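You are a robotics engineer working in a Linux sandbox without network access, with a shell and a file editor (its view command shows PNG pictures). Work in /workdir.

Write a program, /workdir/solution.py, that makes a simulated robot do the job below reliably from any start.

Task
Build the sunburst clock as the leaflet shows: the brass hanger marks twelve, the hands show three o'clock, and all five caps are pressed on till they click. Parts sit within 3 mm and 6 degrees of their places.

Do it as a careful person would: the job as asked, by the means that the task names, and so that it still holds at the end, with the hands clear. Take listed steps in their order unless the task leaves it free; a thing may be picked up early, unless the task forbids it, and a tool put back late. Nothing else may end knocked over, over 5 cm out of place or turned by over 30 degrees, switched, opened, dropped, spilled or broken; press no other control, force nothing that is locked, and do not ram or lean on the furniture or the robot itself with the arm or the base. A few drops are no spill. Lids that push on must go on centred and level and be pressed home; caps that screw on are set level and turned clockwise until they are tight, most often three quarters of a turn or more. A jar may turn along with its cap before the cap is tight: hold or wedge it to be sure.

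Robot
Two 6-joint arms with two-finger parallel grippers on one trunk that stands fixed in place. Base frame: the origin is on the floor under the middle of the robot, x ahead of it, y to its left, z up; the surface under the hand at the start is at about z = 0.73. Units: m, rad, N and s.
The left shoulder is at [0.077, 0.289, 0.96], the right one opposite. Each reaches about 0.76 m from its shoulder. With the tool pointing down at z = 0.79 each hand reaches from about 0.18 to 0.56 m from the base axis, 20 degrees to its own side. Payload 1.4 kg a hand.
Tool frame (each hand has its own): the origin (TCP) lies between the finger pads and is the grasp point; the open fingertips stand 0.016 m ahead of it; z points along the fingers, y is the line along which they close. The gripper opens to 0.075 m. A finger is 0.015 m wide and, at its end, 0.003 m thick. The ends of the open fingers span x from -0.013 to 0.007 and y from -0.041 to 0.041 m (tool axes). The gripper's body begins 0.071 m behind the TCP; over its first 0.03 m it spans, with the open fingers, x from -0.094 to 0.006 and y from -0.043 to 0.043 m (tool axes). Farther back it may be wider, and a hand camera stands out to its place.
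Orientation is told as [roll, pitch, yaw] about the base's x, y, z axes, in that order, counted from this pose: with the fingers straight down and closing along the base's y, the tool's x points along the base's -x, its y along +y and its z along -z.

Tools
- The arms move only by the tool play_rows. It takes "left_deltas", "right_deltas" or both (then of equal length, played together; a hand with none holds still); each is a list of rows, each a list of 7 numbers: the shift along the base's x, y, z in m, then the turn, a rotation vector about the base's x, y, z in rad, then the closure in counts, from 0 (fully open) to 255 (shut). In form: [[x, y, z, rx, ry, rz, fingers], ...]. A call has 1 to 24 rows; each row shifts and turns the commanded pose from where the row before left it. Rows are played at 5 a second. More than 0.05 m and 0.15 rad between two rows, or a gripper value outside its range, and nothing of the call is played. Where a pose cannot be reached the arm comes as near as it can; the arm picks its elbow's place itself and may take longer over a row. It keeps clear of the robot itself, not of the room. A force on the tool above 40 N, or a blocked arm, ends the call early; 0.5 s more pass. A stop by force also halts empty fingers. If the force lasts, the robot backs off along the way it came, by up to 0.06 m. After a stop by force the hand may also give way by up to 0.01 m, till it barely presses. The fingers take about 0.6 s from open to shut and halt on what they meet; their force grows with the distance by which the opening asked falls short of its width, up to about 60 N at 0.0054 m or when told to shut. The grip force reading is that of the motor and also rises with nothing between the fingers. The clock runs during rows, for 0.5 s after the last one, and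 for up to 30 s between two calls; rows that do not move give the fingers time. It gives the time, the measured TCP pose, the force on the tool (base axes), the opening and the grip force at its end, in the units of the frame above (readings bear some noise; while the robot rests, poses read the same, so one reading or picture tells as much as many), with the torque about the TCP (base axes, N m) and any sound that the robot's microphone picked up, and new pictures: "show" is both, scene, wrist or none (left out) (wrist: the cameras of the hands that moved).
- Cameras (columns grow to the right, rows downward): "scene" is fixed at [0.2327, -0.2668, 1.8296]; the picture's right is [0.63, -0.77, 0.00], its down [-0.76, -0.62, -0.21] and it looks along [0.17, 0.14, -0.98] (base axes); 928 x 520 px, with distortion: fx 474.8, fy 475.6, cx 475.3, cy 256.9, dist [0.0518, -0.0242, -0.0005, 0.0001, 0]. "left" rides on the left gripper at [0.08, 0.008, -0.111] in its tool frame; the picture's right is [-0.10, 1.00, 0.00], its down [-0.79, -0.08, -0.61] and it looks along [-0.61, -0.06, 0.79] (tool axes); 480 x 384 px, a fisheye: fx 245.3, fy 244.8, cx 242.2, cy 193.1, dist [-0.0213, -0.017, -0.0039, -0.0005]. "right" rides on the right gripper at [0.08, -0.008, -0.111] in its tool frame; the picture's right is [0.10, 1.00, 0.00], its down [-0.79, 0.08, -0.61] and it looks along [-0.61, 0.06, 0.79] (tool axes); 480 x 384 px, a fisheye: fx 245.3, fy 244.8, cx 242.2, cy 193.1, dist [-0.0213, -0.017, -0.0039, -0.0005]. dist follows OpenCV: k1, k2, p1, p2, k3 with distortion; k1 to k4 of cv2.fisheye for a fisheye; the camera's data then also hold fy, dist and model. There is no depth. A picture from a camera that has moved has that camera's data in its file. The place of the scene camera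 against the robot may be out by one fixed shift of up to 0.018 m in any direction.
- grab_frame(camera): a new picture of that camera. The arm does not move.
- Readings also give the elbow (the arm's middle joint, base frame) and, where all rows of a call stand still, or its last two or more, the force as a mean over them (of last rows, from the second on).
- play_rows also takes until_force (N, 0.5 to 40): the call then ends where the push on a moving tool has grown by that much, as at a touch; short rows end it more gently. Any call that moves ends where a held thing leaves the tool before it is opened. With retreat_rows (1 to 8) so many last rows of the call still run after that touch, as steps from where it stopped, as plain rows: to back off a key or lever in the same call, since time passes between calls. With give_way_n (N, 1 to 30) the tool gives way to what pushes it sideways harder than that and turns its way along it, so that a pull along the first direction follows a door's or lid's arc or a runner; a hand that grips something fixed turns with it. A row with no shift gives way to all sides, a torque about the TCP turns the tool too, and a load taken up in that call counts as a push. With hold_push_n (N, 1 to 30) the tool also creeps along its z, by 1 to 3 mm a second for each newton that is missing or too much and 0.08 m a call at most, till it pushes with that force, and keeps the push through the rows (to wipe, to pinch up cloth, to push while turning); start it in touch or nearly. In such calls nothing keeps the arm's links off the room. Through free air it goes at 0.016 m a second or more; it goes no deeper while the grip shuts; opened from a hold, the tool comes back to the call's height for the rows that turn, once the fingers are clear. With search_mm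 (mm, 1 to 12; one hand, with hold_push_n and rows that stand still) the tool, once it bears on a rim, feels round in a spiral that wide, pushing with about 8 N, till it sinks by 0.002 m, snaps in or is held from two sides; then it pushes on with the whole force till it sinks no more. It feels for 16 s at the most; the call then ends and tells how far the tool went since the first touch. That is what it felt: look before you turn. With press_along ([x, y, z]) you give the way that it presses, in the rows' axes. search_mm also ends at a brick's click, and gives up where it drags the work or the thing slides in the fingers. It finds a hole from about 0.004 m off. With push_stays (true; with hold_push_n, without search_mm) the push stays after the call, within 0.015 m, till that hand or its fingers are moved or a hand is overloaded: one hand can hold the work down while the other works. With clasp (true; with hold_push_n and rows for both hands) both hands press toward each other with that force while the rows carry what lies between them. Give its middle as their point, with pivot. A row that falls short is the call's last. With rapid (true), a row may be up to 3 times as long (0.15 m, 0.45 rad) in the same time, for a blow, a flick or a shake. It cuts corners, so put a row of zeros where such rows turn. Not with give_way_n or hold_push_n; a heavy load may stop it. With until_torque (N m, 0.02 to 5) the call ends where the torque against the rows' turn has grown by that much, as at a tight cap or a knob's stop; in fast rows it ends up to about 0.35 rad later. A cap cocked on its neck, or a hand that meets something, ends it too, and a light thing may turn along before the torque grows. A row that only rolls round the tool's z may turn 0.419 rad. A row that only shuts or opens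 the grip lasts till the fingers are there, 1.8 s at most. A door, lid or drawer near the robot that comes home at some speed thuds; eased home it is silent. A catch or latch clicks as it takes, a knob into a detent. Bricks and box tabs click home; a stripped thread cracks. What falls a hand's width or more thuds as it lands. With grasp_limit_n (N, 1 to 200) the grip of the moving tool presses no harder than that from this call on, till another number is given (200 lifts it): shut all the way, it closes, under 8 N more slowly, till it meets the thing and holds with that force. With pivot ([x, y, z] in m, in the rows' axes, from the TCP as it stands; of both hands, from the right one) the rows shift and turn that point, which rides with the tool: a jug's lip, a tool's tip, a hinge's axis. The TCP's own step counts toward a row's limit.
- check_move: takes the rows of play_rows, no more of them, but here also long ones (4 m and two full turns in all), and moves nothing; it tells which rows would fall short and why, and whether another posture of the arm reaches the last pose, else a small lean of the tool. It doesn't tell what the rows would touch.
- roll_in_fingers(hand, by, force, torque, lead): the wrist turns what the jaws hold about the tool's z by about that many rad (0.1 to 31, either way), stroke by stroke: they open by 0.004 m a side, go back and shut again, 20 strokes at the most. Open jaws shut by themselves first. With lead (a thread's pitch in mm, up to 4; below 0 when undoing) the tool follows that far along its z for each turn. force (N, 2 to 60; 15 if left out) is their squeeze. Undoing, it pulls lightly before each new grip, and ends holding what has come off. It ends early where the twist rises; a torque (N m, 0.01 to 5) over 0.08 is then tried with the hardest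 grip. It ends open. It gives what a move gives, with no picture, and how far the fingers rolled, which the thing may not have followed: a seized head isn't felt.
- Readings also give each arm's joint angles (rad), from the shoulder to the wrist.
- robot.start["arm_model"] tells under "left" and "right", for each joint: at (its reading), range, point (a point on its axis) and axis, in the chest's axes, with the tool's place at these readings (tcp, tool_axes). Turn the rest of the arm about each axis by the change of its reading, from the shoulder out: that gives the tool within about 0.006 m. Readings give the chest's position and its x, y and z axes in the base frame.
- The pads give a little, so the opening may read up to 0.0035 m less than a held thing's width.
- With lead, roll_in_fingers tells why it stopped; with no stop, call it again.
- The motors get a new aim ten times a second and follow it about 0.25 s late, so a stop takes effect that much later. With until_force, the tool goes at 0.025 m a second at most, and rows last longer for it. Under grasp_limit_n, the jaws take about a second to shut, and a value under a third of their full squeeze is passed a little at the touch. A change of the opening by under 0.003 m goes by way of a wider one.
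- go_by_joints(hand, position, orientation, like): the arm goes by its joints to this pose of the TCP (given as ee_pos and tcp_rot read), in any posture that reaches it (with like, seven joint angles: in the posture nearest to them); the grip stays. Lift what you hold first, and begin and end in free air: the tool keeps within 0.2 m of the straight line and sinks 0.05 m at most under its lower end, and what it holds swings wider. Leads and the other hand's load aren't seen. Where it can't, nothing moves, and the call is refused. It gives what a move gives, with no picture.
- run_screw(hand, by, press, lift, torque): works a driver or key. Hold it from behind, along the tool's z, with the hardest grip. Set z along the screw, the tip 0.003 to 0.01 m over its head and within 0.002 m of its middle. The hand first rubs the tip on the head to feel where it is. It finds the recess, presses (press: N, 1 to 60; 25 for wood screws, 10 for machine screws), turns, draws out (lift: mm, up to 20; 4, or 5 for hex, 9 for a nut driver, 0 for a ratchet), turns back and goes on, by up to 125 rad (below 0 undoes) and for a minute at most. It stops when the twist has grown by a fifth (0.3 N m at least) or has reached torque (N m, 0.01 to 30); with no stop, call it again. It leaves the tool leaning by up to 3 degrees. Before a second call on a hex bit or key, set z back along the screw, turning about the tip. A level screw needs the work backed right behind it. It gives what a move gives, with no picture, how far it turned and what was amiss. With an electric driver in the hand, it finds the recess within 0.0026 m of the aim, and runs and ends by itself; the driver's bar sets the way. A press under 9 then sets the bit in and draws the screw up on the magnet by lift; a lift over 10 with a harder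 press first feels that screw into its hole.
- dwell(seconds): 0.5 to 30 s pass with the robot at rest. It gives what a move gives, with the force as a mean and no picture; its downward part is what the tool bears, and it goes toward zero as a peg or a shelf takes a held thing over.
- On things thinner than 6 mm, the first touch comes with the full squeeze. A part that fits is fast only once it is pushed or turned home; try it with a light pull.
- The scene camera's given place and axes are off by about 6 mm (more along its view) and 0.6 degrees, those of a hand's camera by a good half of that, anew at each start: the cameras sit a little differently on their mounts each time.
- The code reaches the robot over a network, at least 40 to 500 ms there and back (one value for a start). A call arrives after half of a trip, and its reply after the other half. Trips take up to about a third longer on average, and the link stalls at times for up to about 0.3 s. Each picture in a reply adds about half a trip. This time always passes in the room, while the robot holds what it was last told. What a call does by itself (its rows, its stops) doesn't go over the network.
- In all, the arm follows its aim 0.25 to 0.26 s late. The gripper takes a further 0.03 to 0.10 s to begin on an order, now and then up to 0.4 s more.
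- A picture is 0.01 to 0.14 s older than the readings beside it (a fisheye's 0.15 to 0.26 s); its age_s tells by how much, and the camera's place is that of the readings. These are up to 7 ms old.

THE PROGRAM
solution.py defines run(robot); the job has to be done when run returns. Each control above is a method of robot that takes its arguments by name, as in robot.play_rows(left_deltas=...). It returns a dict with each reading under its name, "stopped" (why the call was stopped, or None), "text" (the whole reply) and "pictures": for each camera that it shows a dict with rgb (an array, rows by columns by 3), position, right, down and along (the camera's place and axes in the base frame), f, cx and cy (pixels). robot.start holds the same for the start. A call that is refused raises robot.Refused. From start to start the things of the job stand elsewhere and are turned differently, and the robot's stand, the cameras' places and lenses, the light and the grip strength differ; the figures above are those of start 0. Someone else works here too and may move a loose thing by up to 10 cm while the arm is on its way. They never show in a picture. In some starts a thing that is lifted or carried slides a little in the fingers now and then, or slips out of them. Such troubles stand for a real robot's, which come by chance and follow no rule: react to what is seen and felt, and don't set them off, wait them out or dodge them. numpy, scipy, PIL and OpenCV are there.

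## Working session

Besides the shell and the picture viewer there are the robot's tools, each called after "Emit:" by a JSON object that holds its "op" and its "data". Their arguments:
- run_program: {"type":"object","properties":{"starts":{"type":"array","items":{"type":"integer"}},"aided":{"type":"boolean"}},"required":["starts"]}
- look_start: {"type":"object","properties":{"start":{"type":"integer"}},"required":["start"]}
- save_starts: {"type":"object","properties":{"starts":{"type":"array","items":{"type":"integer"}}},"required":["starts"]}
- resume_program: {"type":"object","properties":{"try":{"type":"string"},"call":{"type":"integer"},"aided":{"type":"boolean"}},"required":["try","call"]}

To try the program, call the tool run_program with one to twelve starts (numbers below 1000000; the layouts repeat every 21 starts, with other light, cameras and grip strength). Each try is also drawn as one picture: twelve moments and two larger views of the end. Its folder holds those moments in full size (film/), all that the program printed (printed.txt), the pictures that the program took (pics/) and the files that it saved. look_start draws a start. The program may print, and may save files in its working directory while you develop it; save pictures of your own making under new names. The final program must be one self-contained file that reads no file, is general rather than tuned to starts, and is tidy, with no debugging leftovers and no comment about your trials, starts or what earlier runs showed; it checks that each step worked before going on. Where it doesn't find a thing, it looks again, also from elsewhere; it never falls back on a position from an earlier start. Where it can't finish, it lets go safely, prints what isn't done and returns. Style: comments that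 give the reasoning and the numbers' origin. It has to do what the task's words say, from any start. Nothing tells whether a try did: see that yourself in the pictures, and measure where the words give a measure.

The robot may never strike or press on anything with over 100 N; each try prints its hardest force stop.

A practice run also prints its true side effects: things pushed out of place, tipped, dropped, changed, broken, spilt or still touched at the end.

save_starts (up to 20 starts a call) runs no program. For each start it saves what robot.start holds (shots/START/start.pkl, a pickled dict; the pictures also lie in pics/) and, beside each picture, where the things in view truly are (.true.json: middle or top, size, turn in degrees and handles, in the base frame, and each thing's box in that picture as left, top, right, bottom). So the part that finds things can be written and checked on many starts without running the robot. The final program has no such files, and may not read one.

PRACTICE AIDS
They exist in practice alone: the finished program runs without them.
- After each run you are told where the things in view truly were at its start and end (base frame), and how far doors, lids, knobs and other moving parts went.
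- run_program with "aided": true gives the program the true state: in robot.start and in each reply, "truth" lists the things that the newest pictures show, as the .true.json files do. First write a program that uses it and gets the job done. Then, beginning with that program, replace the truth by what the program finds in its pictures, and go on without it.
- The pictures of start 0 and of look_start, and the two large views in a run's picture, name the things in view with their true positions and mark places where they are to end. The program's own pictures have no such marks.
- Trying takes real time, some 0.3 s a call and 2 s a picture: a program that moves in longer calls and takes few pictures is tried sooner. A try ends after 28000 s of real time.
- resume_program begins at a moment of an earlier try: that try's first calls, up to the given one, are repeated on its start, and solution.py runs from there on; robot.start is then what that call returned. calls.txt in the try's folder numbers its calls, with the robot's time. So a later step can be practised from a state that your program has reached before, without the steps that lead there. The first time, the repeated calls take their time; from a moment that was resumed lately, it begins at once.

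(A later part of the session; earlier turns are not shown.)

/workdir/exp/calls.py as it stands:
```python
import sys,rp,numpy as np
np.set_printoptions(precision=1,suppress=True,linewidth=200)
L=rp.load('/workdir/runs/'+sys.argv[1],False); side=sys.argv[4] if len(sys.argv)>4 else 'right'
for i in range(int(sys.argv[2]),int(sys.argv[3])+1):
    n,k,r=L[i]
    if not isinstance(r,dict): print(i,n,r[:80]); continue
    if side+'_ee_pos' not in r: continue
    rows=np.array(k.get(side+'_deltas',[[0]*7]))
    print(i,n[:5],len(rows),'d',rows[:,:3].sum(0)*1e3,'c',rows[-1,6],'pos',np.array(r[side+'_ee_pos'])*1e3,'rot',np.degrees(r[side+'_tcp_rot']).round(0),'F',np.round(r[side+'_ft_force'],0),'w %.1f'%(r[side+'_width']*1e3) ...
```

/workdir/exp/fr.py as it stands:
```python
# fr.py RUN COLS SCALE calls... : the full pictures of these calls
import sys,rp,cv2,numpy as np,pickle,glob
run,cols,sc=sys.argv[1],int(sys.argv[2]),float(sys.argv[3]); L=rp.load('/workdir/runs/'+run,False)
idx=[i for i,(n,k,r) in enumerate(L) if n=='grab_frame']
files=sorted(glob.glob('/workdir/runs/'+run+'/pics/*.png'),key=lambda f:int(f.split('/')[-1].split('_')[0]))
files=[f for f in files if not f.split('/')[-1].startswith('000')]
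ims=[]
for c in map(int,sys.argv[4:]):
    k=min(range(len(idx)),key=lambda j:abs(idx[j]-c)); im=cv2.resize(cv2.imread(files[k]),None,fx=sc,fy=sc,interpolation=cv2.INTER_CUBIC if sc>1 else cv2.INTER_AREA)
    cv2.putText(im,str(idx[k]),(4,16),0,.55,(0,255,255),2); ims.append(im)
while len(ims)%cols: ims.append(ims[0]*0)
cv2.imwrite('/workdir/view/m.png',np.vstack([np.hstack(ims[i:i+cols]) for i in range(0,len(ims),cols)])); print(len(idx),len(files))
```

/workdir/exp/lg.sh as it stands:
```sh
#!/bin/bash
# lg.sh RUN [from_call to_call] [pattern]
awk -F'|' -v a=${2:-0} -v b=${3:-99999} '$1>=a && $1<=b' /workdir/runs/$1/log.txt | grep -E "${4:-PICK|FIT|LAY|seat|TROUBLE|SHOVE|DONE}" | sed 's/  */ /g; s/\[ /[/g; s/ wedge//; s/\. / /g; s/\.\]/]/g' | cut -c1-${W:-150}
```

View /workdir/view/m.png

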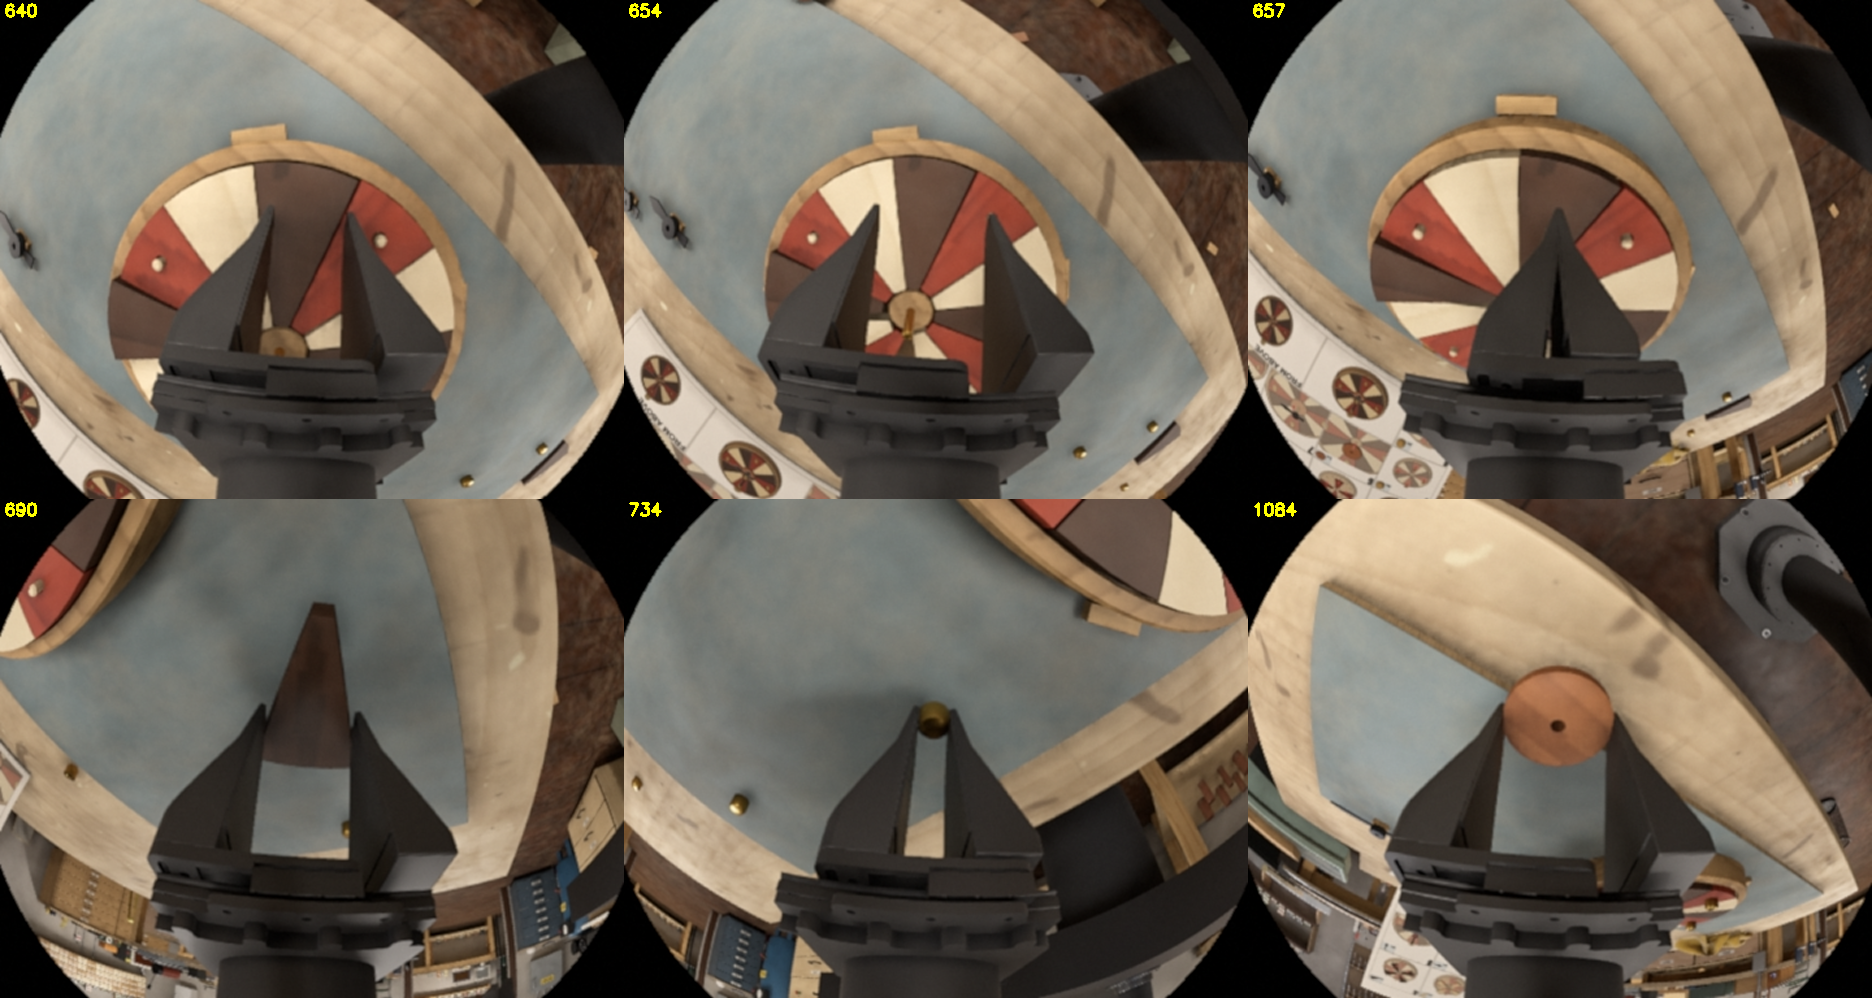

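```bash
cd /workdir; for r in runs/02[2-5]_start*; do echo "$(basename $r): $(grep -E 'felt|DONE (maple|walnut)' $r/log.txt | awk '/felt/{printf "%s ", $3} /DONE/{printf "| "}')"; done; sed -n 1,60p src/35_models.py
```

```text
022_start0: 
022_start11: | | | | | | | | 
022_start13: | | 
022_start14: | | | | | | | | 
022_start15: | | | | | | 
022_start17: | | | | | | | | 
022_start2: | | | | | | | | 
022_start20: | | | | | | | 
022_start4: | | | | | | | | 
022_start5: | | | | | | | 
022_start7: | | | | | | | | 
022_start9: | | | | | | | | 
023_start0: 
023_start10: 0.98 | 0.5 | 1.07 | 0.78 | 1.07 | 0.76 | 0.96 | 0.55 | 
023_start12: 
023_start13: 0.66 | 0.74 | 0.49 | 0.79 | 0.21 | 1.08 | 0.54 | 0.37 | 
023_start15: 0.34 | 0.97 | 0.77 | 0.88 | 0.52 | 0.68 | 0.62 | 0.66 | 
023_start16: 0.68 | 0.23 | 0.02 | 0.38 | 0.9 | 0.32 | 0.75 | 0.36 | 
023_start18: -0.15 | -0.1 | -0.54 | -0.22 | 0.25 | -0.16 | 0.19 | -0.28 | 
023_start19: 0.25 | 0.75 | 0.33 | 
023_start20: 0.28 | 0.54 | -0.18 | 0.62 | 0.61 | 0.4 | 0.25 | 0.24 | 
023_start5: 0.53 | 1.06 | 0.94 | 0.73 | 0.82 | 1.06 | 0.05 | 0.82 | 
023_start6: 0.02 | 0.65 | 0.33 | 0.0 | 0.34 | 0.29 | 0.35 | 0.23 | 
023_start9: 0.64 | 1.22 | 0.44 | 1.02 | 0.91 | 0.77 | 0.62 | 1.26 | 
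024_start210: 0.41 | 0.6 | 0.69 | 0.93 | 0.84 | 0.68 | 1.27 | 1.0 | 
024_start211: 1.05 | 1.26 | 1.0 | 1.04 | 2.08 | 1.25 | 1.83 | 
024_start212: 0.61 | 0.45 | -0.09 | 0.25 | 0.45 | -0.46 | 0.56 | 0.44 | 
024_start213: -0.38 | -0.05 | 0.28 | -0.39 | -0.5 | -0.23 | 0.26 | -0.25 | 
024_start214: 0.8 | 1.16 | 0.88 | 0.41 | 0.43 | 0.68 | 1.04 | 0.74 | 
024_start215: 0.87 | 1.05 | 0.5 | 0.86 | 0.63 | 1.47 | 0.95 | 0.51 | 
024_start216: 0.12 | 0.7 | 0.32 | 0.28 | 0.4 | 0.29 | 0.48 | 0.83 | 
024_start217: -0.13 | -0.08 | 0.4 | 0.55 | 0.48 | -0.12 | 0.57 | 0.21 | 
024_start218: 1.06 | 0.8 | 1.03 | 1.46 | 0.7 | 1.2 | 1.4 | 1.17 | 
024_start219: 0.27 | 0.61 | 0.55 | 0.27 | 0.73 | 0.02 | 0.32 | 0.7 | 
024_start220: 1.5 | 0.47 | 0.46 | 0.92 | 0.5 | 0.58 | 0.48 | 0.67 | 
024_start221: 0.59 | 0.21 | 0.21 | 0.3 | 0.02 | 0.64 | 0.56 | 0.09 | 
025_start222: -0.05 | 0.2 | -0.7 | -0.24 | -0.45 | -0.22 | -0.71 | -0.79 | 
025_start223: 0.72 | 1.14 | 0.96 | 0.83 | 1.26 | 1.43 | -0.84 | 0.88 | 
025_start224: -0.09 | 0.72 | 0.18 | 0.68 | 0.75 | 0.87 | 0.1 | 0.79 | 
025_start225: 0.18 | 0.56 | 0.34 | 0.59 | 0.24 | -0.11 | 0.07 | 0.11 | 
025_start226: 0.63 | 0.76 | 0.56 | 0.64 | 1.2 | 1.09 | 10.11 1.15 | 0.7 | 
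025_start227: -0.41 | 0.55 | 0.51 | 0.44 | 0.47 | 0.23 | 0.28 | 0.46 | 
025_start228: -0.03 | -0.54 | -0.34 | 0.03 | 0.04 | -0.29 | -0.04 | -0.34 | 
025_start229: 0.8 | 0.21 | 0.18 | 0.74 | -0.73 | 0.5 | 0.95 | 0.59 | 
025_start230: 0.33 | 0.62 | 0.69 | 0.6 | 0.27 | 0.5 | 0.11 | 6.1 7.03 0.61 | 
025_start231: 0.4 | 0.32 | 0.72 | -0.03 | 0.45 | 0.56 | 0.68 | 0.61 | 
025_start232: 1.23 | 1.48 | 1.09 | 7.41 6.4 5.32 
025_start233: -0.17 | -0.11 | -0.21 | -0.2 | 0.33 | -0.11 | 2.89 -0.28 | 0.18 | 


# ---------------------------------------------------------------- the kit and the gripper
# Sizes were measured from pictures. Heights on the base count from the top of the board that it stands on;
# the frame of a part has its origin at the part's underside.

TABLE = 0.730
BOARD_TOP = TABLE + 9 * MM
BOARD_LOW, BOARD_HIGH = np.array([-137.7, -399.5]) * MM, np.array([160.8, 399.5]) * MM  # corners, from the base's middle
BASE_RADIUS, RIM_RADIUS = 111.7 * MM, 101.1 * MM  # the rim's outer and inner side
FLOOR, RIM_TOP, SHORT_PIN, TALL_PIN, ARBOR_TOP = np.array([22.0, 26.8, 27.3, 40.3, 68.4]) * MM
DIAL = 35.6 * MM  # where a finger meets the top of a wedge that is in its place
PIN_CIRCLE = 80 * MM
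WEDGE_TIP, WEDGE_END, WEDGE_GAP, WEDGE_THICK = np.array([16.6, 99.6, 0.33, 13.05]) * MM


def rectangle(low, high):
    return np.array([low, (high[0], low[1]), high, (low[0], high[1])])


def hour_frame(hour):
    """In the base's frame x points to twelve, and the hours run clockwise."""
    return rz(-hour * np.pi / 6)


def wedge_half_width(radius):
    return radius * np.tan(np.pi / 12) - WEDGE_GAP


def wedge_shape():
    """A twelfth of the dial along x, with its origin at the pin hole."""
    arc = np.linspace(-1, 1, 9) * (np.pi / 12 - WEDGE_GAP / WEDGE_END)
    tip = wedge_half_width(WEDGE_TIP)
    outline = np.vstack([(WEDGE_TIP, -tip), WEDGE_END * np.c_[np.cos(arc), np.sin(arc)], (WEDGE_TIP, tip)])
    return prism(outline - (PIN_CIRCLE, 0), 0, WEDGE_THICK)


def hand_shape(widest, half_width, tip):
    """A clock hand along x (sizes in mm): the hub, and the blade and the tail at the hub's foot."""
    blade = prism(np.array([(10.4, -3.3), (widest, -half_width), (tip, 0), (widest, half_width), (10.4, 3.3)]) * MM, 0, 2 * MM)
    tail = prism(np.array([(-26, -6), (-10.4, -3.8), (-10.4, 3.8), (-26, 6)]) * MM, 0, 2 * MM)
    return lathe([(11, 0), (11, 9)], 24) + bore(3.1, 9) + blade + tail


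def base_shape():
    rings = lathe([(111.7, 0), (111.7, 26.8), (101.1, 26.8), (101.1, 21)], 96, 8 * MM, solid=False)
    rings = Shape(rings.edges, [np.vstack([at_height(circle(BASE_RADIUS, 24), z) for z in (0, FLOOR - 2 * MM)])])
    return rings + lathe([(14.7, 21), (14.7, 32.2)], 24, 4 * MM) + lathe([(2.7, 32.2), (2.7, 68.4)], 12, 3 * MM)


def pins_shape():
    pins = [lathe([(2.5, FLOOR / MM), (2.5, (SHORT_PIN if hour % 3 else TALL_PIN) / MM)], 10, 4 * MM, solid=False)
            .moved(hour_frame(hour) @ shift(PIN_CIRCLE)) for hour in range(12)]
    return sum(pins[1:], pins[0])


class Kind:
    """A kind of part in one posture. Its tint is that of its top against the board's, with the tint's spread:
    log red/green, log blue/green and log brightness. `upright` is the same part the right way up, and
    `crown` the direction in which that one's top points here."""
```

```bash
cd /workdir; grep -E " look " runs/025_start226/log.txt | awk -F'|' '$1>=660 && $1<=1200 {printf "%s ", $1}'; echo; W=150 exp/lg.sh 025_start226 1084 1182 "hover|try|down|seen|DONE"
```

```text
665 671 674 684 690 692 696 699 715 720 722 729 734 736 740 744 753 759 761 768 776 778 782 785 790 795 797 800 812 818 821 832 838 840 843 846 848 851 853 859 861 865 871 876 884 894 905 916 918 923 932 935 943 948 951 959 968 978 982 985 995 1003 1009 1011 1014 1020 1032 1038 1040 1050 1057 1059 1063 1067 1076 1084 1086 1088 1095 1098 1100 1104 1108 1115 1121 1123 1129 1134 1139 1141 1147 1149 1154 1157 1159 1165 1168 1171 1173 1176 1182 1185 1193 1195 1197 
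1088|2170 hover [0.2 -0.4 0.3 0.4 -0.3 -0.2]
1089|2173 try sunk 1.59 [0.7 -0.7 31.5 0.4 -0.3 -0.1] [-0.4, 0.3, 1.9]
1098|2190 hover [-0.2 0.2 -0.4 -0.2 -0.1 0.1]
1099|2193 try sunk -0.3 [2.3 -0.9 33.4 -0.4 -0.6 0.1] [-4.9, -1.6, 0.3]
1108|2208 hover [0.3 0.2 -0.2 0 -0.1 -0 ]
1109|2211 try sunk 1.58 [0.1 0.3 31.5 0.1 -0.1 -0 ] [-1.8, -1.2, 0.4]
1115|2223 hover [-0.2 -0.5 -0.3 -0.3 -0.2 -0 ]
1116|2226 try sunk 1.76 [0.3 -0.1 31.3 -0.1 -0.2 -0 ] [-1.8, -1.1, 0.4]
1121|2235 hover [0.6 0.1 -0.3 0.1 -1 -0 ]
1122|2238 try sunk 0.93 [1.3 -0.7 32.2 -0 -1 -0 ] [-2.6, -0.8, 0.7]
1139|2270 hover [1.6 -1 1.6 0 -0.1 0.2]
1140|2273 try sunk -0.34 [2.5 -1.3 33.4 -0.3 -0.8 -0.1] [4.2, 1.4, 2.1]
1147|2285 hover [0.1 -0.4 -0.8 -0.7 -0.3 -0.1]
1148|2288 try sunk 0.99 [1.2 -0.4 32.1 -0.6 -0.5 -0.1] [-0.7, -0.4, 0.7]
1157|2303 hover [0.3 -0.4 -0.2 -0.1 -0.5 -0.2]
1158|2306 try sunk 0.03 [0.5 -0.4 33.1 -0.1 -0.5 -0.3] [-0.9, 0.0, 1.3]
1171|2329 hover [-0.4 -0.1 -0.1 -0.4 -0.2 -0 ]
1172|2332 try sunk -0.37 [0.6 0.2 33.5 -0.3 -0.4 -0 ] [-7.3, -3.1, 0.7]
1176|2337 hover [-0.4 -0.1 0.1 0.1 0.1 0.2]
1177|2340 try sunk 5.46 [-0.3 -0.1 27.6 0.2 0.4 -0 ] [-0.9, 0.1, -0.2]
1178|2342 down [1 1 -0.2 -0.1 -0.1 0 ]
1182|2347 seen rosette 0.65 [0.4 0.5 -0 -0.1 -0.5 0 ]
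1182|2347 DONE rosette on the arbor [0.4 0.5 -0 -0.3 -0.4 45 ]
```

```bash
cd /workdir/exp; export OMP_NUM_THREADS=1; python3 fr.py 025_start226 4 1.0 692 699 736 753 778 840 1059 1182 ; ls ../runs/025_start226/film.png
```

```text
259 259
../runs/025_start226/film.png
```

View /workdir/view/m.png

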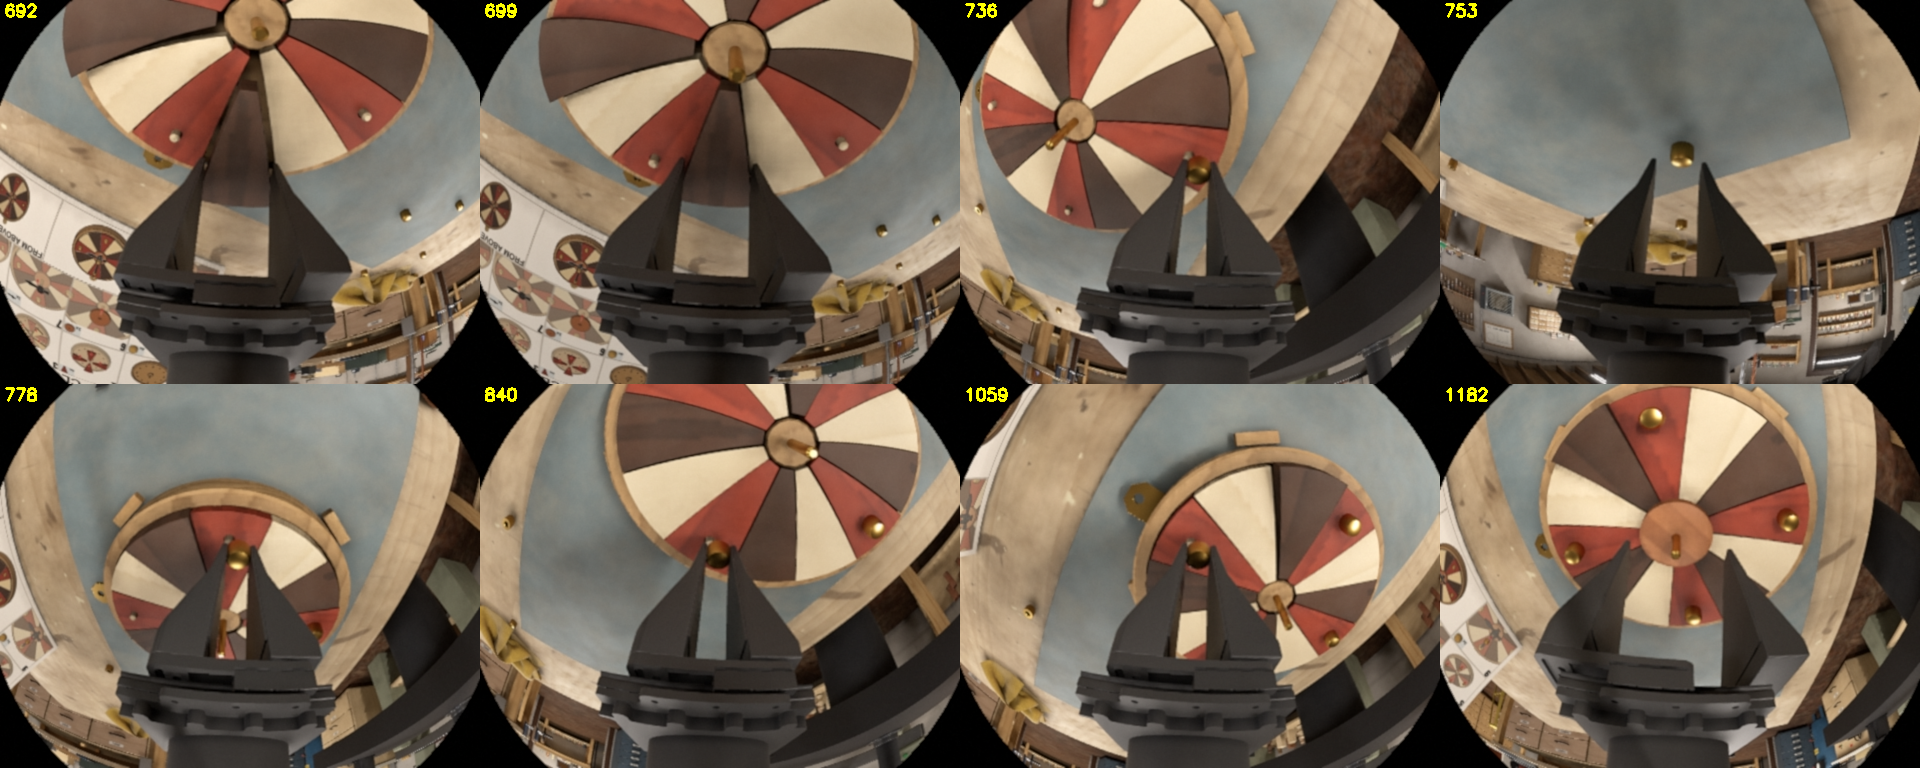

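View /workdir/runs/025_start226/film.png

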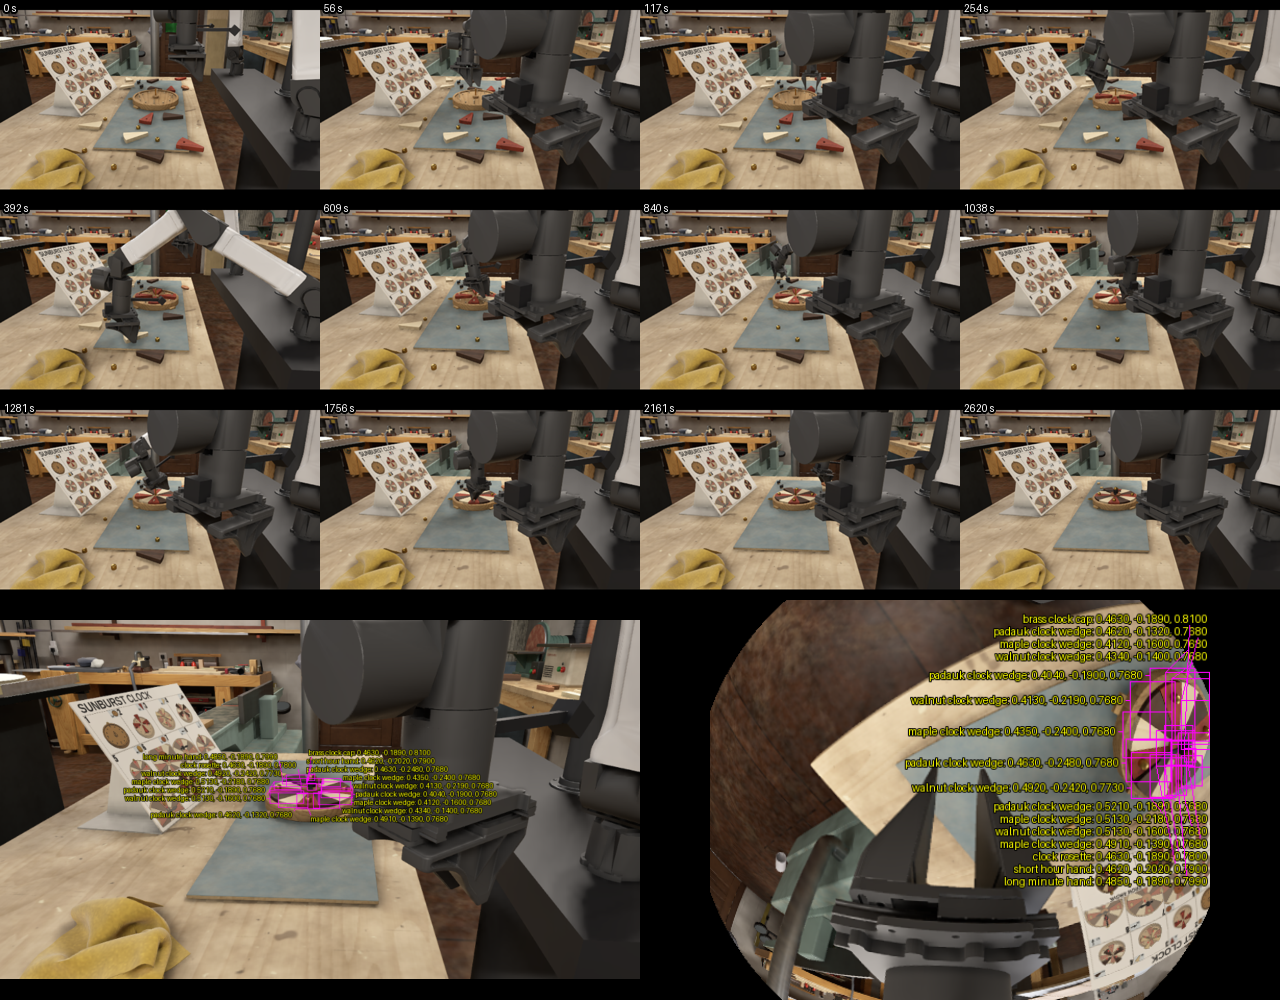

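```bash
cd /workdir; W=150 exp/lg.sh 025_start226 535 579 "load|slot|hover|drop|perched|felt|cage|DONE|gripped|seen"; cd exp; export OMP_NUM_THREADS=1; python3 calls.py 025_start226 558 574;  grep -E " look " ../runs/025_start226/log.txt | awk -F'|' '$1>=535 && $1<=590 {printf "%s ", $1}'
```

```text
535|1067 load 0.58 0.58 98 [-0.5 -0.2 0.1 -2.1 -0.9 -0.8]
537|1071 load 0.59 0.59 99 [-0.2 0.1 0 -1.2 -0.7 -0.5]
538|1074 slot [0.7 -0.8 -1.2 -0.3 -0.1 0.1] 8.61
540|1077 load 0.78 0.78 80 [-0.3 -0 0 -0.3 -0.4 -0.5]
545|1086 load 0.76 0.76 57 [-0.3 -0 0 -0.2 -0.5 -0.4]
550|1096 load 0.77 0.77 57 [-0.4 -0 0 -0.2 -0.7 -0.3]
555|1106 load 0.75 0.75 57 [-0.5 0 0 -0.2 -0.9 -0.3]
555|1106 hover [7 -3.1 -0.5 -0.6 -1.7 -0.1]
557|1110 cage [-5.8 2.7 0.3]
558|1112 cage [-4.5 -2.2 0.4]
559|1114 cage [-4.5 -1.4 0.5]
563|1122 drop 0.0 width 34.0 [0.3 -5.6 -0.1]
566|1127 felt 1.09
570|1133 DONE walnut at 2 [0 0 0 0 0 0]
573|1139 seen walnut 0.68 [-1.4 0.8 0.3 0.1 0.7 -0.4]
577|1147 gripped 43.2 [-1.1 0.7 1.6]
579|1149 load 0.7 0.7 87 [-1.7 -0.1 -0.1 -0.1 0.6 0.7]
558 play_ 6 d [ -3.6 -10.9   7.7] c 98.0 pos [ 492.8 -247.6  792.4] rot [  0.  -1. -61.] F [ 6.  1. -0.] w 45.7  
559 play_ 5 d [ 1.6  1.  -7.9] c 98.0 pos [ 493.2 -247.2  792.2] rot [ -0.  -1. -62.] F [-6.  0.  1.] w 45.7  
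560 play_ 7 d [0.5 3.1 4.2] c 98.0 pos [ 495.1 -245.7  792.5] rot [  0.  -1. -61.] F [-0.  1. -0.] w 45.7  
561 play_ 7 d [ 0.8  0.1 -0.4] c 98.0 pos [ 496.9 -245.5  792. ] rot [  0.  -1. -62.] F [-3. -0. -0.] w 45.7  
562 play_ 1 d [-0.3  3.4  0.3] c 98.0 pos [ 496.2 -244.1  792.1] rot [  0.  -1. -62.] F [-2. -1.  0.] w 45.7  
563 play_ 2 d [0. 0. 0.] c 142.0 pos [ 496.1 -242.5  792.1] rot [  0.  -1. -62.] F [-4. -2.  2.] w 34.0  
564 play_ 4 d [ 2.9  1.  17. ] c 142.0 pos [ 493.3 -242.4  798.1] rot [ -0.  -1. -62.] F [-1. -1. -3.] w 33.8  
565 play_ 1 d [0. 0. 0.] c 255.0 pos [ 494.1 -242.   800. ] rot [ -0.  -1. -62.] F [ 1.  0. -2.] w 33.3  
566 play_ 6 d [ -9.8   2.5 -33.7] c 255.0 pos [ 492.6 -241.4  790.9] rot [  0.  -1. -62.] F [-2. -1.  6.] w 33.3  
567 play_ 4 d [ 6.4 -1.5 32.8] c 255.0 pos [ 491.7 -241.6  797.8] rot [ -0.  -1. -62.] F [-1.  0. -2.] w 33.3  
568 play_ 2 d [ -4.5   0.7 -10.6] c 255.0 pos [ 492.2 -241.5  796.5] rot [ -0.  -1. -62.] F [ 2. -1.  1.] w 33.3  
569 play_ 1 d [0. 0. 0.] c 82.0 pos [ 490.7 -241.2  796.5] rot [ -0.  -1. -62.] F [ 0. -1.  1.] w 51.2  
570 play_ 6 d [ 2.5 -1.7 36.3] c 82.0 pos [ 488.6 -242.3  823.8] rot [ -1.  -0. -62.] F [-0.  1. -2.] w 51.2  
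571 play_ 17 d [  23.  -301.2  -67.8] c 82.0 pos [ 517.5 -544.2  774.9] rot [  -0.    5. -136.] F [ 1. -0.  1.] w 51.2  
572 play_ 1 d [0. 0. 0.] c 61.0 pos [ 517.7 -543.4  774. ] rot [  -0.    5. -136.] F [ 2. -1.  1.] w 57.3  
574 play_ 7 d [ 4.  -1.2  5.3] c 61.0 pos [ 518.7 -543.4  772.7] rot [   0.    6. -136.] F [-4.  2. -1.] w 57.3  
535 537 540 545 550 555 573 579 582 585 590 
```

```bash
cd /workdir/exp; export OMP_NUM_THREADS=1; python3 calls.py 025_start226 537 557; W=150 ./lg.sh 025_start226 537 556 "miss|look"; python3 fr.py 025_start226 2 1.9 537 540 545 555
```

```text
538 play_ 5 d [ 4.2 -3.   2.9] c 142.0 pos [ 507.5 -268.9  792.2] rot [ -1.  -2. -63.] F [ 6.  0. -1.] w 42.0  
539 play_ 7 d [-7.6 19.8 -0.6] c 142.0 pos [ 501.1 -258.8  791.9] rot [ -1.  -3. -63.] F [ 6. -2. -1.] w 42.0  
541 play_ 7 d [-1.4 -0.9 -3.9] c 142.0 pos [ 500.6 -258.6  791.6] rot [  0.  -3. -63.] F [-0. -2. -0.] w 42.0  
542 play_ 7 d [-0.   1.8 -0.3] c 142.0 pos [ 500.6 -258.2  791.7] rot [  0.  -3. -62.] F [-1. -2.  0.] w 42.0  
543 play_ 7 d [-0.6  1.9  0.2] c 142.0 pos [ 500.4 -257.6  791.7] rot [  0.  -3. -62.] F [-2. -3.  2.] w 41.8  
544 play_ 7 d [-0.2  1.1  0.1] c 142.0 pos [ 500.4 -257.4  791.8] rot [  0.  -3. -62.] F [ 2. -2. -0.] w 41.8  
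546 play_ 7 d [-0.4  1.1  0.3] c 142.0 pos [ 500.4 -257.1  792. ] rot [  0.  -3. -62.] F [ 3. -3. -0.] w 41.8  
547 play_ 7 d [0.2 0.4 0.2] c 142.0 pos [ 500.3 -256.9  791.9] rot [  0.  -3. -62.] F [ 2. -2. -0.] w 41.8  
548 play_ 7 d [-0.  -0.1  0.5] c 142.0 pos [ 500.3 -257.   792. ] rot [  0.  -3. -62.] F [ 2. -1.  0.] w 41.8  
549 play_ 7 d [-0.7 -0.2 -0.7] c 142.0 pos [ 500.2 -256.9  792.1] rot [  0.  -3. -62.] F [ 5. -1. -1.] w 41.8  
551 play_ 7 d [0.  0.1 0.5] c 142.0 pos [ 500.3 -256.8  792.1] rot [  0.  -3. -62.] F [ 6. -1.  1.] w 41.8  
552 play_ 7 d [ 0.2 -0.1 -0.1] c 142.0 pos [ 500.2 -256.9  792. ] rot [  0.  -3. -62.] F [ 4. -1. -0.] w 41.8  
553 play_ 7 d [-0.5  0.  -0.1] c 142.0 pos [ 499.7 -256.8  791.5] rot [  0.  -3. -62.] F [-6. -1.  0.] w 41.8  
554 play_ 7 d [-0.4 -0.1 -0.5] c 142.0 pos [ 499.9 -256.8  791.4] rot [  0.  -3. -62.] F [-1. -2.  2.] w 41.8  
556 play_ 1 d [0. 0. 0.] c 98.0 pos [ 496.5 -247.9  793.1] rot [  0.  -1. -61.] F [-1.  1.  0.] w 45.7  
557 play_ 3 d [-1.1  6.4 -4.9] c 98.0 pos [ 495.8 -241.5  792.1] rot [ -0.  -1. -61.] F [-6. -2.  1.] w 45.7  
537|1071 look 0.52 241 [-0 0.3 0.5 -0.3 0.1 0.1]
537|1071 miss [0.2 0.8 -2.2]
538|1074 miss [0.4 1 1.2]
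540|1077 look 0.52 247 [-0 -1.9 -0.6 -0.4 0.2 -0 ]
540|1077 miss [-1 8.4 1 ]
541|1079 miss [-0.7 8.3 1.3]
542|1082 miss [-0.8 8.1 1.2]
543|1084 miss [-0.7 7.4 1.3]
544|1086 miss [-0.7 7.1 1.2]
545|1086 look 0.54 245 [0.1 -2.4 -0.1 -0.5 0.1 -0.1]
545|1086 miss [-0.8 7.7 0.7]
546|1089 miss [-0.8 7.5 0.5]
547|1092 miss [-0.7 7.3 0.5]
548|1094 miss [-0.8 7.4 0.3]
549|1096 miss [-0.8 7.4 0.3]
550|1096 look 0.53 245 [-0 -2.5 -0.5 -0.5 0.1 -0.2]
550|1096 miss [-0.7 7.6 0.8]
551|1099 miss [-0.6 7.3 0.8]
552|1101 miss [-0.7 7.4 0.7]
553|1104 miss [-0.3 7.2 1 ]
554|1106 miss [-0.4 7 1.3]
555|1106 look 0.52 245 [0.2 -2.8 0.1 -0.4 0.1 -0.1]
259 259
```

View /workdir/view/m.png

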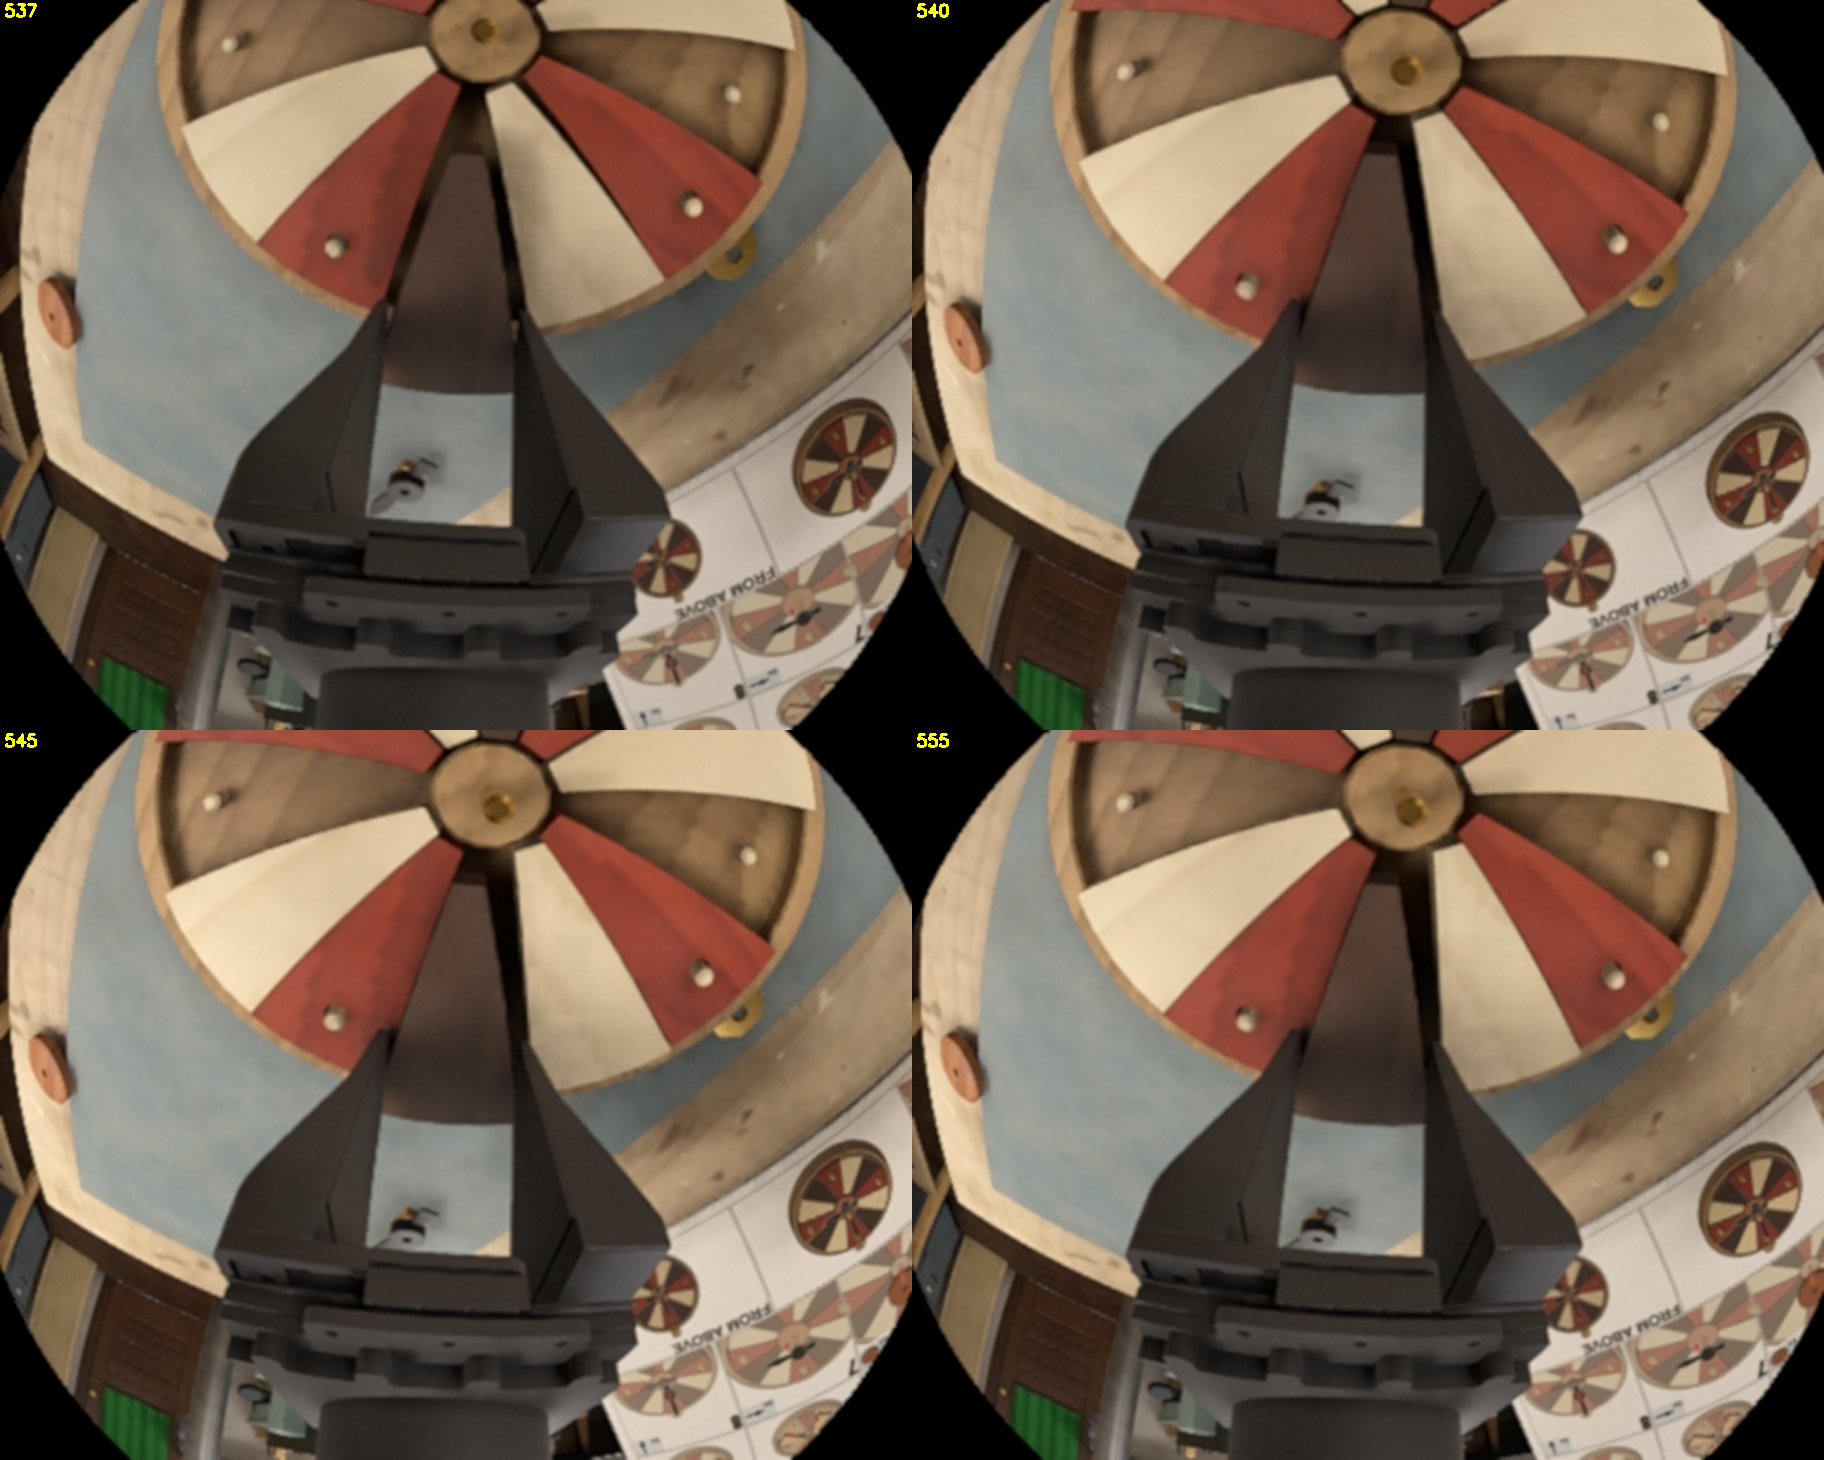

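```bash
cd /workdir; cat src/60_arm.py
```

```text
# ---------------------------------------------------------------- moving an arm

FULL_WIDTH = 75 * MM
TIP = shift(MM, 0, FINGER_TIP)  # the middle of the fingertips in the tool's frame


class Trouble(Exception):
    """A step didn't work; the job goes on from a fresh look."""


class Arm:
    """One arm. Poses are true ones, as far as the calibration knows them; `q` are joint angles as read."""

    # A joint only starts once its command leads it by this much, so every move is commanded that much further.
    STICTION = np.array([0.25, 0.8, 0.5, 0.35, 0.3, 0.4]) * DEG
    # Half the play between each motor, where the angle is read, and its link.
    BACKLASH = np.array([0.165, 0.03, 0.02, 0.04, 0.06, 0.03]) * DEG
    STIFFNESS = np.array([75, 75, 70, 12, 9, 9])  # N m / rad, from pressing on the board

    def __init__(self, robot, side):
        self.robot, self.side = robot, side
        self.chain = Chain(robot.start, side)
        self.q, self.snapped = None, False
        self.take(robot.start)
        picture = robot.start["pictures"][side]
        camera = shift(*picture["position"])
        camera[:3, :3] = Rotation.from_matrix(np.c_[picture["right"], picture["down"], picture["along"]]).as_matrix()
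        self.calibration = Calibration(self.chain, inverse(self.reading) @ camera)
        self.command, self.strain, self.closure, self.white = None, np.zeros(6), 0, 1
        self.forget_place()

    def forget_place(self):
        self.correction = np.eye(4)  # what the last picture adds to the calibration near this place
        self.leads = np.outer((-1, 1), self.STICTION)  # backwards and forwards; they change with the posture

    def take(self, reply):
        roll, pitch, yaw = reply[self.side + "_tcp_rot"]
        self.reading = shift(*reply[self.side + "_ee_pos"]) @ rz(yaw) @ ry(pitch) @ rx(roll) @ DOWN
        motors = self.chain.joints(self.reading)
        self.q = motors if self.q is None else np.clip(self.q, motors - self.BACKLASH, motors + self.BACKLASH)
        self.width = reply[self.side + "_width"]
        self.reply = reply
        # A cap snaps as it goes home and pops as it comes off.
        sounds = str(reply.get("heard"))
        home, off = max(sounds.rfind("snap"), sounds.rfind("click")), sounds.rfind("pop")
        self.snapped = self.snapped if home == off else home > off

    @property
    def pose(self):
        return self.correction @ self.calibration.tool(self.q)

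    def joints(self, T):
        return self.calibration.joints(inverse(self.correction) @ T)

    def play(self, rows, **options):
        """Plays steps of the commanded pose with the present closure."""
        # A row may be 0.05 m and 0.15 rad long at most.
        pieces = (np.maximum(norm(rows[:, :3]) / 0.049, norm(rows[:, 3:]) / 0.149) + 1).astype(int)
        # The robot keeps four decimals of a row; what is rounded off goes into the next one, or the command would drift.
        rows = np.diff(np.cumsum(np.repeat(rows / pieces[:, None], pieces, 0), 0).round(4), axis=0, prepend=0)
        rows = np.c_[rows, np.full(len(rows), self.closure)]
        for first in range(0, len(rows), 24):
            self.take(self.robot.play_rows(**{self.side + "_deltas": rows[first:first + 24].tolist()}, **options))
            if self.reply["stopped"] or "out of reach" in self.reply["text"]:
                self.command, self.strain = None, np.zeros(6)
                raise Trouble(f"the {self.side} arm stopped: {self.reply['stopped'] or 'out of reach'}")
            for row in rows[first:first + 24] if self.command is not None else ():
                self.command = nudge(self.command, row[:6])

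    def regain_command(self):
        """After a stop the commanded pose is unknown; a move by joints to where the tool is sets it anew."""
        if self.command is None:
            # With the elbow nearly straight such a move may end centimetres off, so the tool is lifted and drawn in first.
            if self.q[2] < 0.6:
                inward = unit(self.chain.root[:2] - self.reading[:2, 3])
                with suppress(Trouble):
                    self.play(np.c_[np.outer((0, 0, 1, 1, 1), inward), np.ones(5) / 2, np.zeros((5, 3))] * 0.012)
            self.command = self.reading
            turn = Rotation.from_matrix((self.reading @ inverse(DOWN))[:3, :3]).as_euler("xyz")
            with suppress(self.robot.Refused):
                self.take(self.robot.go_by_joints(hand=self.side, position=self.reading[:3, 3].tolist(), orientation=turn.tolist(),
                                                  like=list(self.reply[self.side + "_joint angles"])))
                if self.reply["stopped"]:
                    self.command = self.reading

    def commands_along(self, path, speed):
        """Joint commands that carry the joints along a dense path, easing in and out, with the lead that stiction needs."""
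        poses = self.chain.pose(path)
        steps = difference(poses[1:], poses[:-1])
        # A radian counts as 0.2 m, which makes the row's two limits come at about the same speed.
        length = np.r_[0, np.cumsum(np.maximum(norm(steps[:, :3]), 0.2 * norm(steps[:, 3:])) + 1e-9)]
        count = int(np.ceil(5 * length[-1] / speed)) + (2 if length[-1] > 4 * MM else 0)
        pace = np.minimum(np.minimum(np.arange(count) + 1, count - np.arange(count)), 3)
        places = length[-1] * np.cumsum(pace) / pace.sum()
        now, before = (np.stack([np.interp(at, length, joint) for joint in path.T], -1) for at in (places, places - 0.02))
        return now + self.lead(np.clip((now - before) / (0.04 * DEG), -1, 1))

    def lead(self, way):
        """How far each joint's command has to be ahead of its link to go backwards (-1), stay (0) or go forwards (1)."""
        return self.leads.mean(0) + way * ((self.leads[1] - self.leads[0]) / 2 + self.BACKLASH)

    def send(self, commands):
        poses = np.concatenate([[self.reading if self.command is None else self.command], self.chain.pose(commands)])
        self.play(difference(poses[1:], poses[:-1]))

    def follow(self, *paths, speed=0.14):
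        """Goes along joint paths, one after the other."""
        commands = np.vstack([self.commands_along(path, speed) for path in paths])
        self.send(np.vstack([commands, commands[-1]]))

    def jacobian(self, q):
        """The fingertips' shift and turn per radian, a row for each joint."""
        return difference(self.calibration.tool(q + 1e-6 * np.eye(6)) @ TIP, self.calibration.tool(q) @ TIP) * 1e6

    def line(self, start, end):
        """The joint path on which the fingertips go straight."""
        step = difference(end @ TIP, start @ TIP)
        return self.joints(np.array([nudge(start @ TIP, part * step) for part in np.linspace(0, 1, 16)]) @ inverse(TIP))

    def move(self, target, speed=0.06, force=(0, 0, 0)):
        """Goes straight to a pose. To push with a force there, each joint is commanded on by its torque over its stiffness."""
        path = self.line(self.pose, target)
        if norm(difference(self.correction @ self.calibration.tool(path[-1]), target)[:3]) > 8 * MM or self.chain.margin(path[-1]) < -0.3:
            raise Trouble(f"the {self.side} arm can't get there")
        before, self.strain = self.strain, self.jacobian(path[-1])[:, :3] @ force / self.STIFFNESS
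        self.follow(path + np.linspace(before, self.strain, len(path)), speed=speed)

    def miss(self, target):
        return difference(target @ TIP, self.pose @ TIP)[:3]

    def step(self, target, in_free_air=True):
        """A move of millimetres. Each joint that moves lands about 0.1 degrees off, so as few are moved as will do,
        with a degree of turn counted like a millimetre. In free air their leads are learnt from where they land."""
        weights = np.repeat([1 / MM, 1 / DEG], 3)
        jacobian, error = self.jacobian(self.q) * weights, difference(target @ TIP, self.pose @ TIP) * weights
        chosen = np.array(list(product((0, 1), repeat=6)))[1:]
        turns = chosen * (np.linalg.pinv(jacobian.T * chosen[:, None]) @ error)
        turn = turns[np.argmin(norm(turns @ jacobian - error) ** 2 + chosen @ (0.1 * DEG * norm(jacobian)) ** 2)]
        if abs(turn).max() > 4 * DEG:
            return self.move(target, 0.04)
        way, aim, motors = np.sign(turn), self.q + turn, self.chain.joints(self.reading)
        first = motors + self.lead(way) - way * (self.BACKLASH + 0.15 * DEG)
        last = np.where(way, aim + self.lead(way), first)
        self.strain = np.zeros(6)
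        # At the end the leads are taken back, so that the joints rest in the middle of their stiction.
        self.send(np.vstack([np.linspace(first, last, 4), last, last, last - self.lead(way) + self.lead(0) + way * self.BACKLASH]))
        if in_free_air:
            stuck = abs(self.chain.joints(self.reading) - motors) < 0.05 * DEG
            short = np.where(stuck, way * np.maximum(abs(turn), 0.15 * DEG), 0.5 * (aim - self.q)).clip(-0.25 * DEG, 0.25 * DEG)
            self.leads += short * abs(way) * (0.7 + 0.3 * np.outer((-1, 1), way))
            self.leads = self.leads.clip(*(np.outer((-1, 1), self.STICTION) + limit * DEG for limit in (-0.6, 0.6)))

    def settle(self, target, across, up, tries=4):
        """Steps on till the fingertips are near enough across and in height."""
        for left in range(tries, -1, -1):
            miss = self.miss(target)
            trace("      miss", miss * 1e3)  #DBG
            if norm(miss[:2]) < across and abs(miss[2]) < up:
                return True
            if left:
                self.step(target)
        return False

    def raised(self, T, z):
        """The pose T lifted to the height z, and drawn towards the shoulder as far as the arm's reach asks."""
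        inward = np.arange(0, 0.15, 0.003)[:, None] * unit(self.chain.root[:2] - T[:2, 3])
        poses = shift(*inward.T, max(z - T[2, 3], 0)) @ T
        return poses[np.argmax(np.minimum(self.chain.margin(self.joints(poses)), 0.015))]

    def open(self, width):
        closure = round(255 * (1 - min(width / FULL_WIDTH, 1)))
        if closure != self.closure:
            self.closure = closure
            self.play(np.zeros((1, 6)))

    def grip(self, force, least_width=0.0):
        # The leads are taken back first, or the joints would creep on by millimetres as the fingers shake them.
        self.send(self.chain.joints(self.reading)[None] + self.lead(0))
        self.closure = round(255 * (1 - least_width / FULL_WIDTH))
        self.play(np.zeros((2, 6)), grasp_limit_n=force)

    def holds(self, width):
        """True if the fingers have halted on something that may be a part of this width."""
        return self.width > max(0.45 * width, FULL_WIDTH * (1 - self.closure / 255) + MM)

    def photograph(self):
        view = View(self.robot.grab_frame(camera=self.side)["pictures"][self.side], self.q, self.width)
        view.mask_gripper(self.calibration.mount)
        self.calibration.predict(view)
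        view.white = self.white
        return view
```

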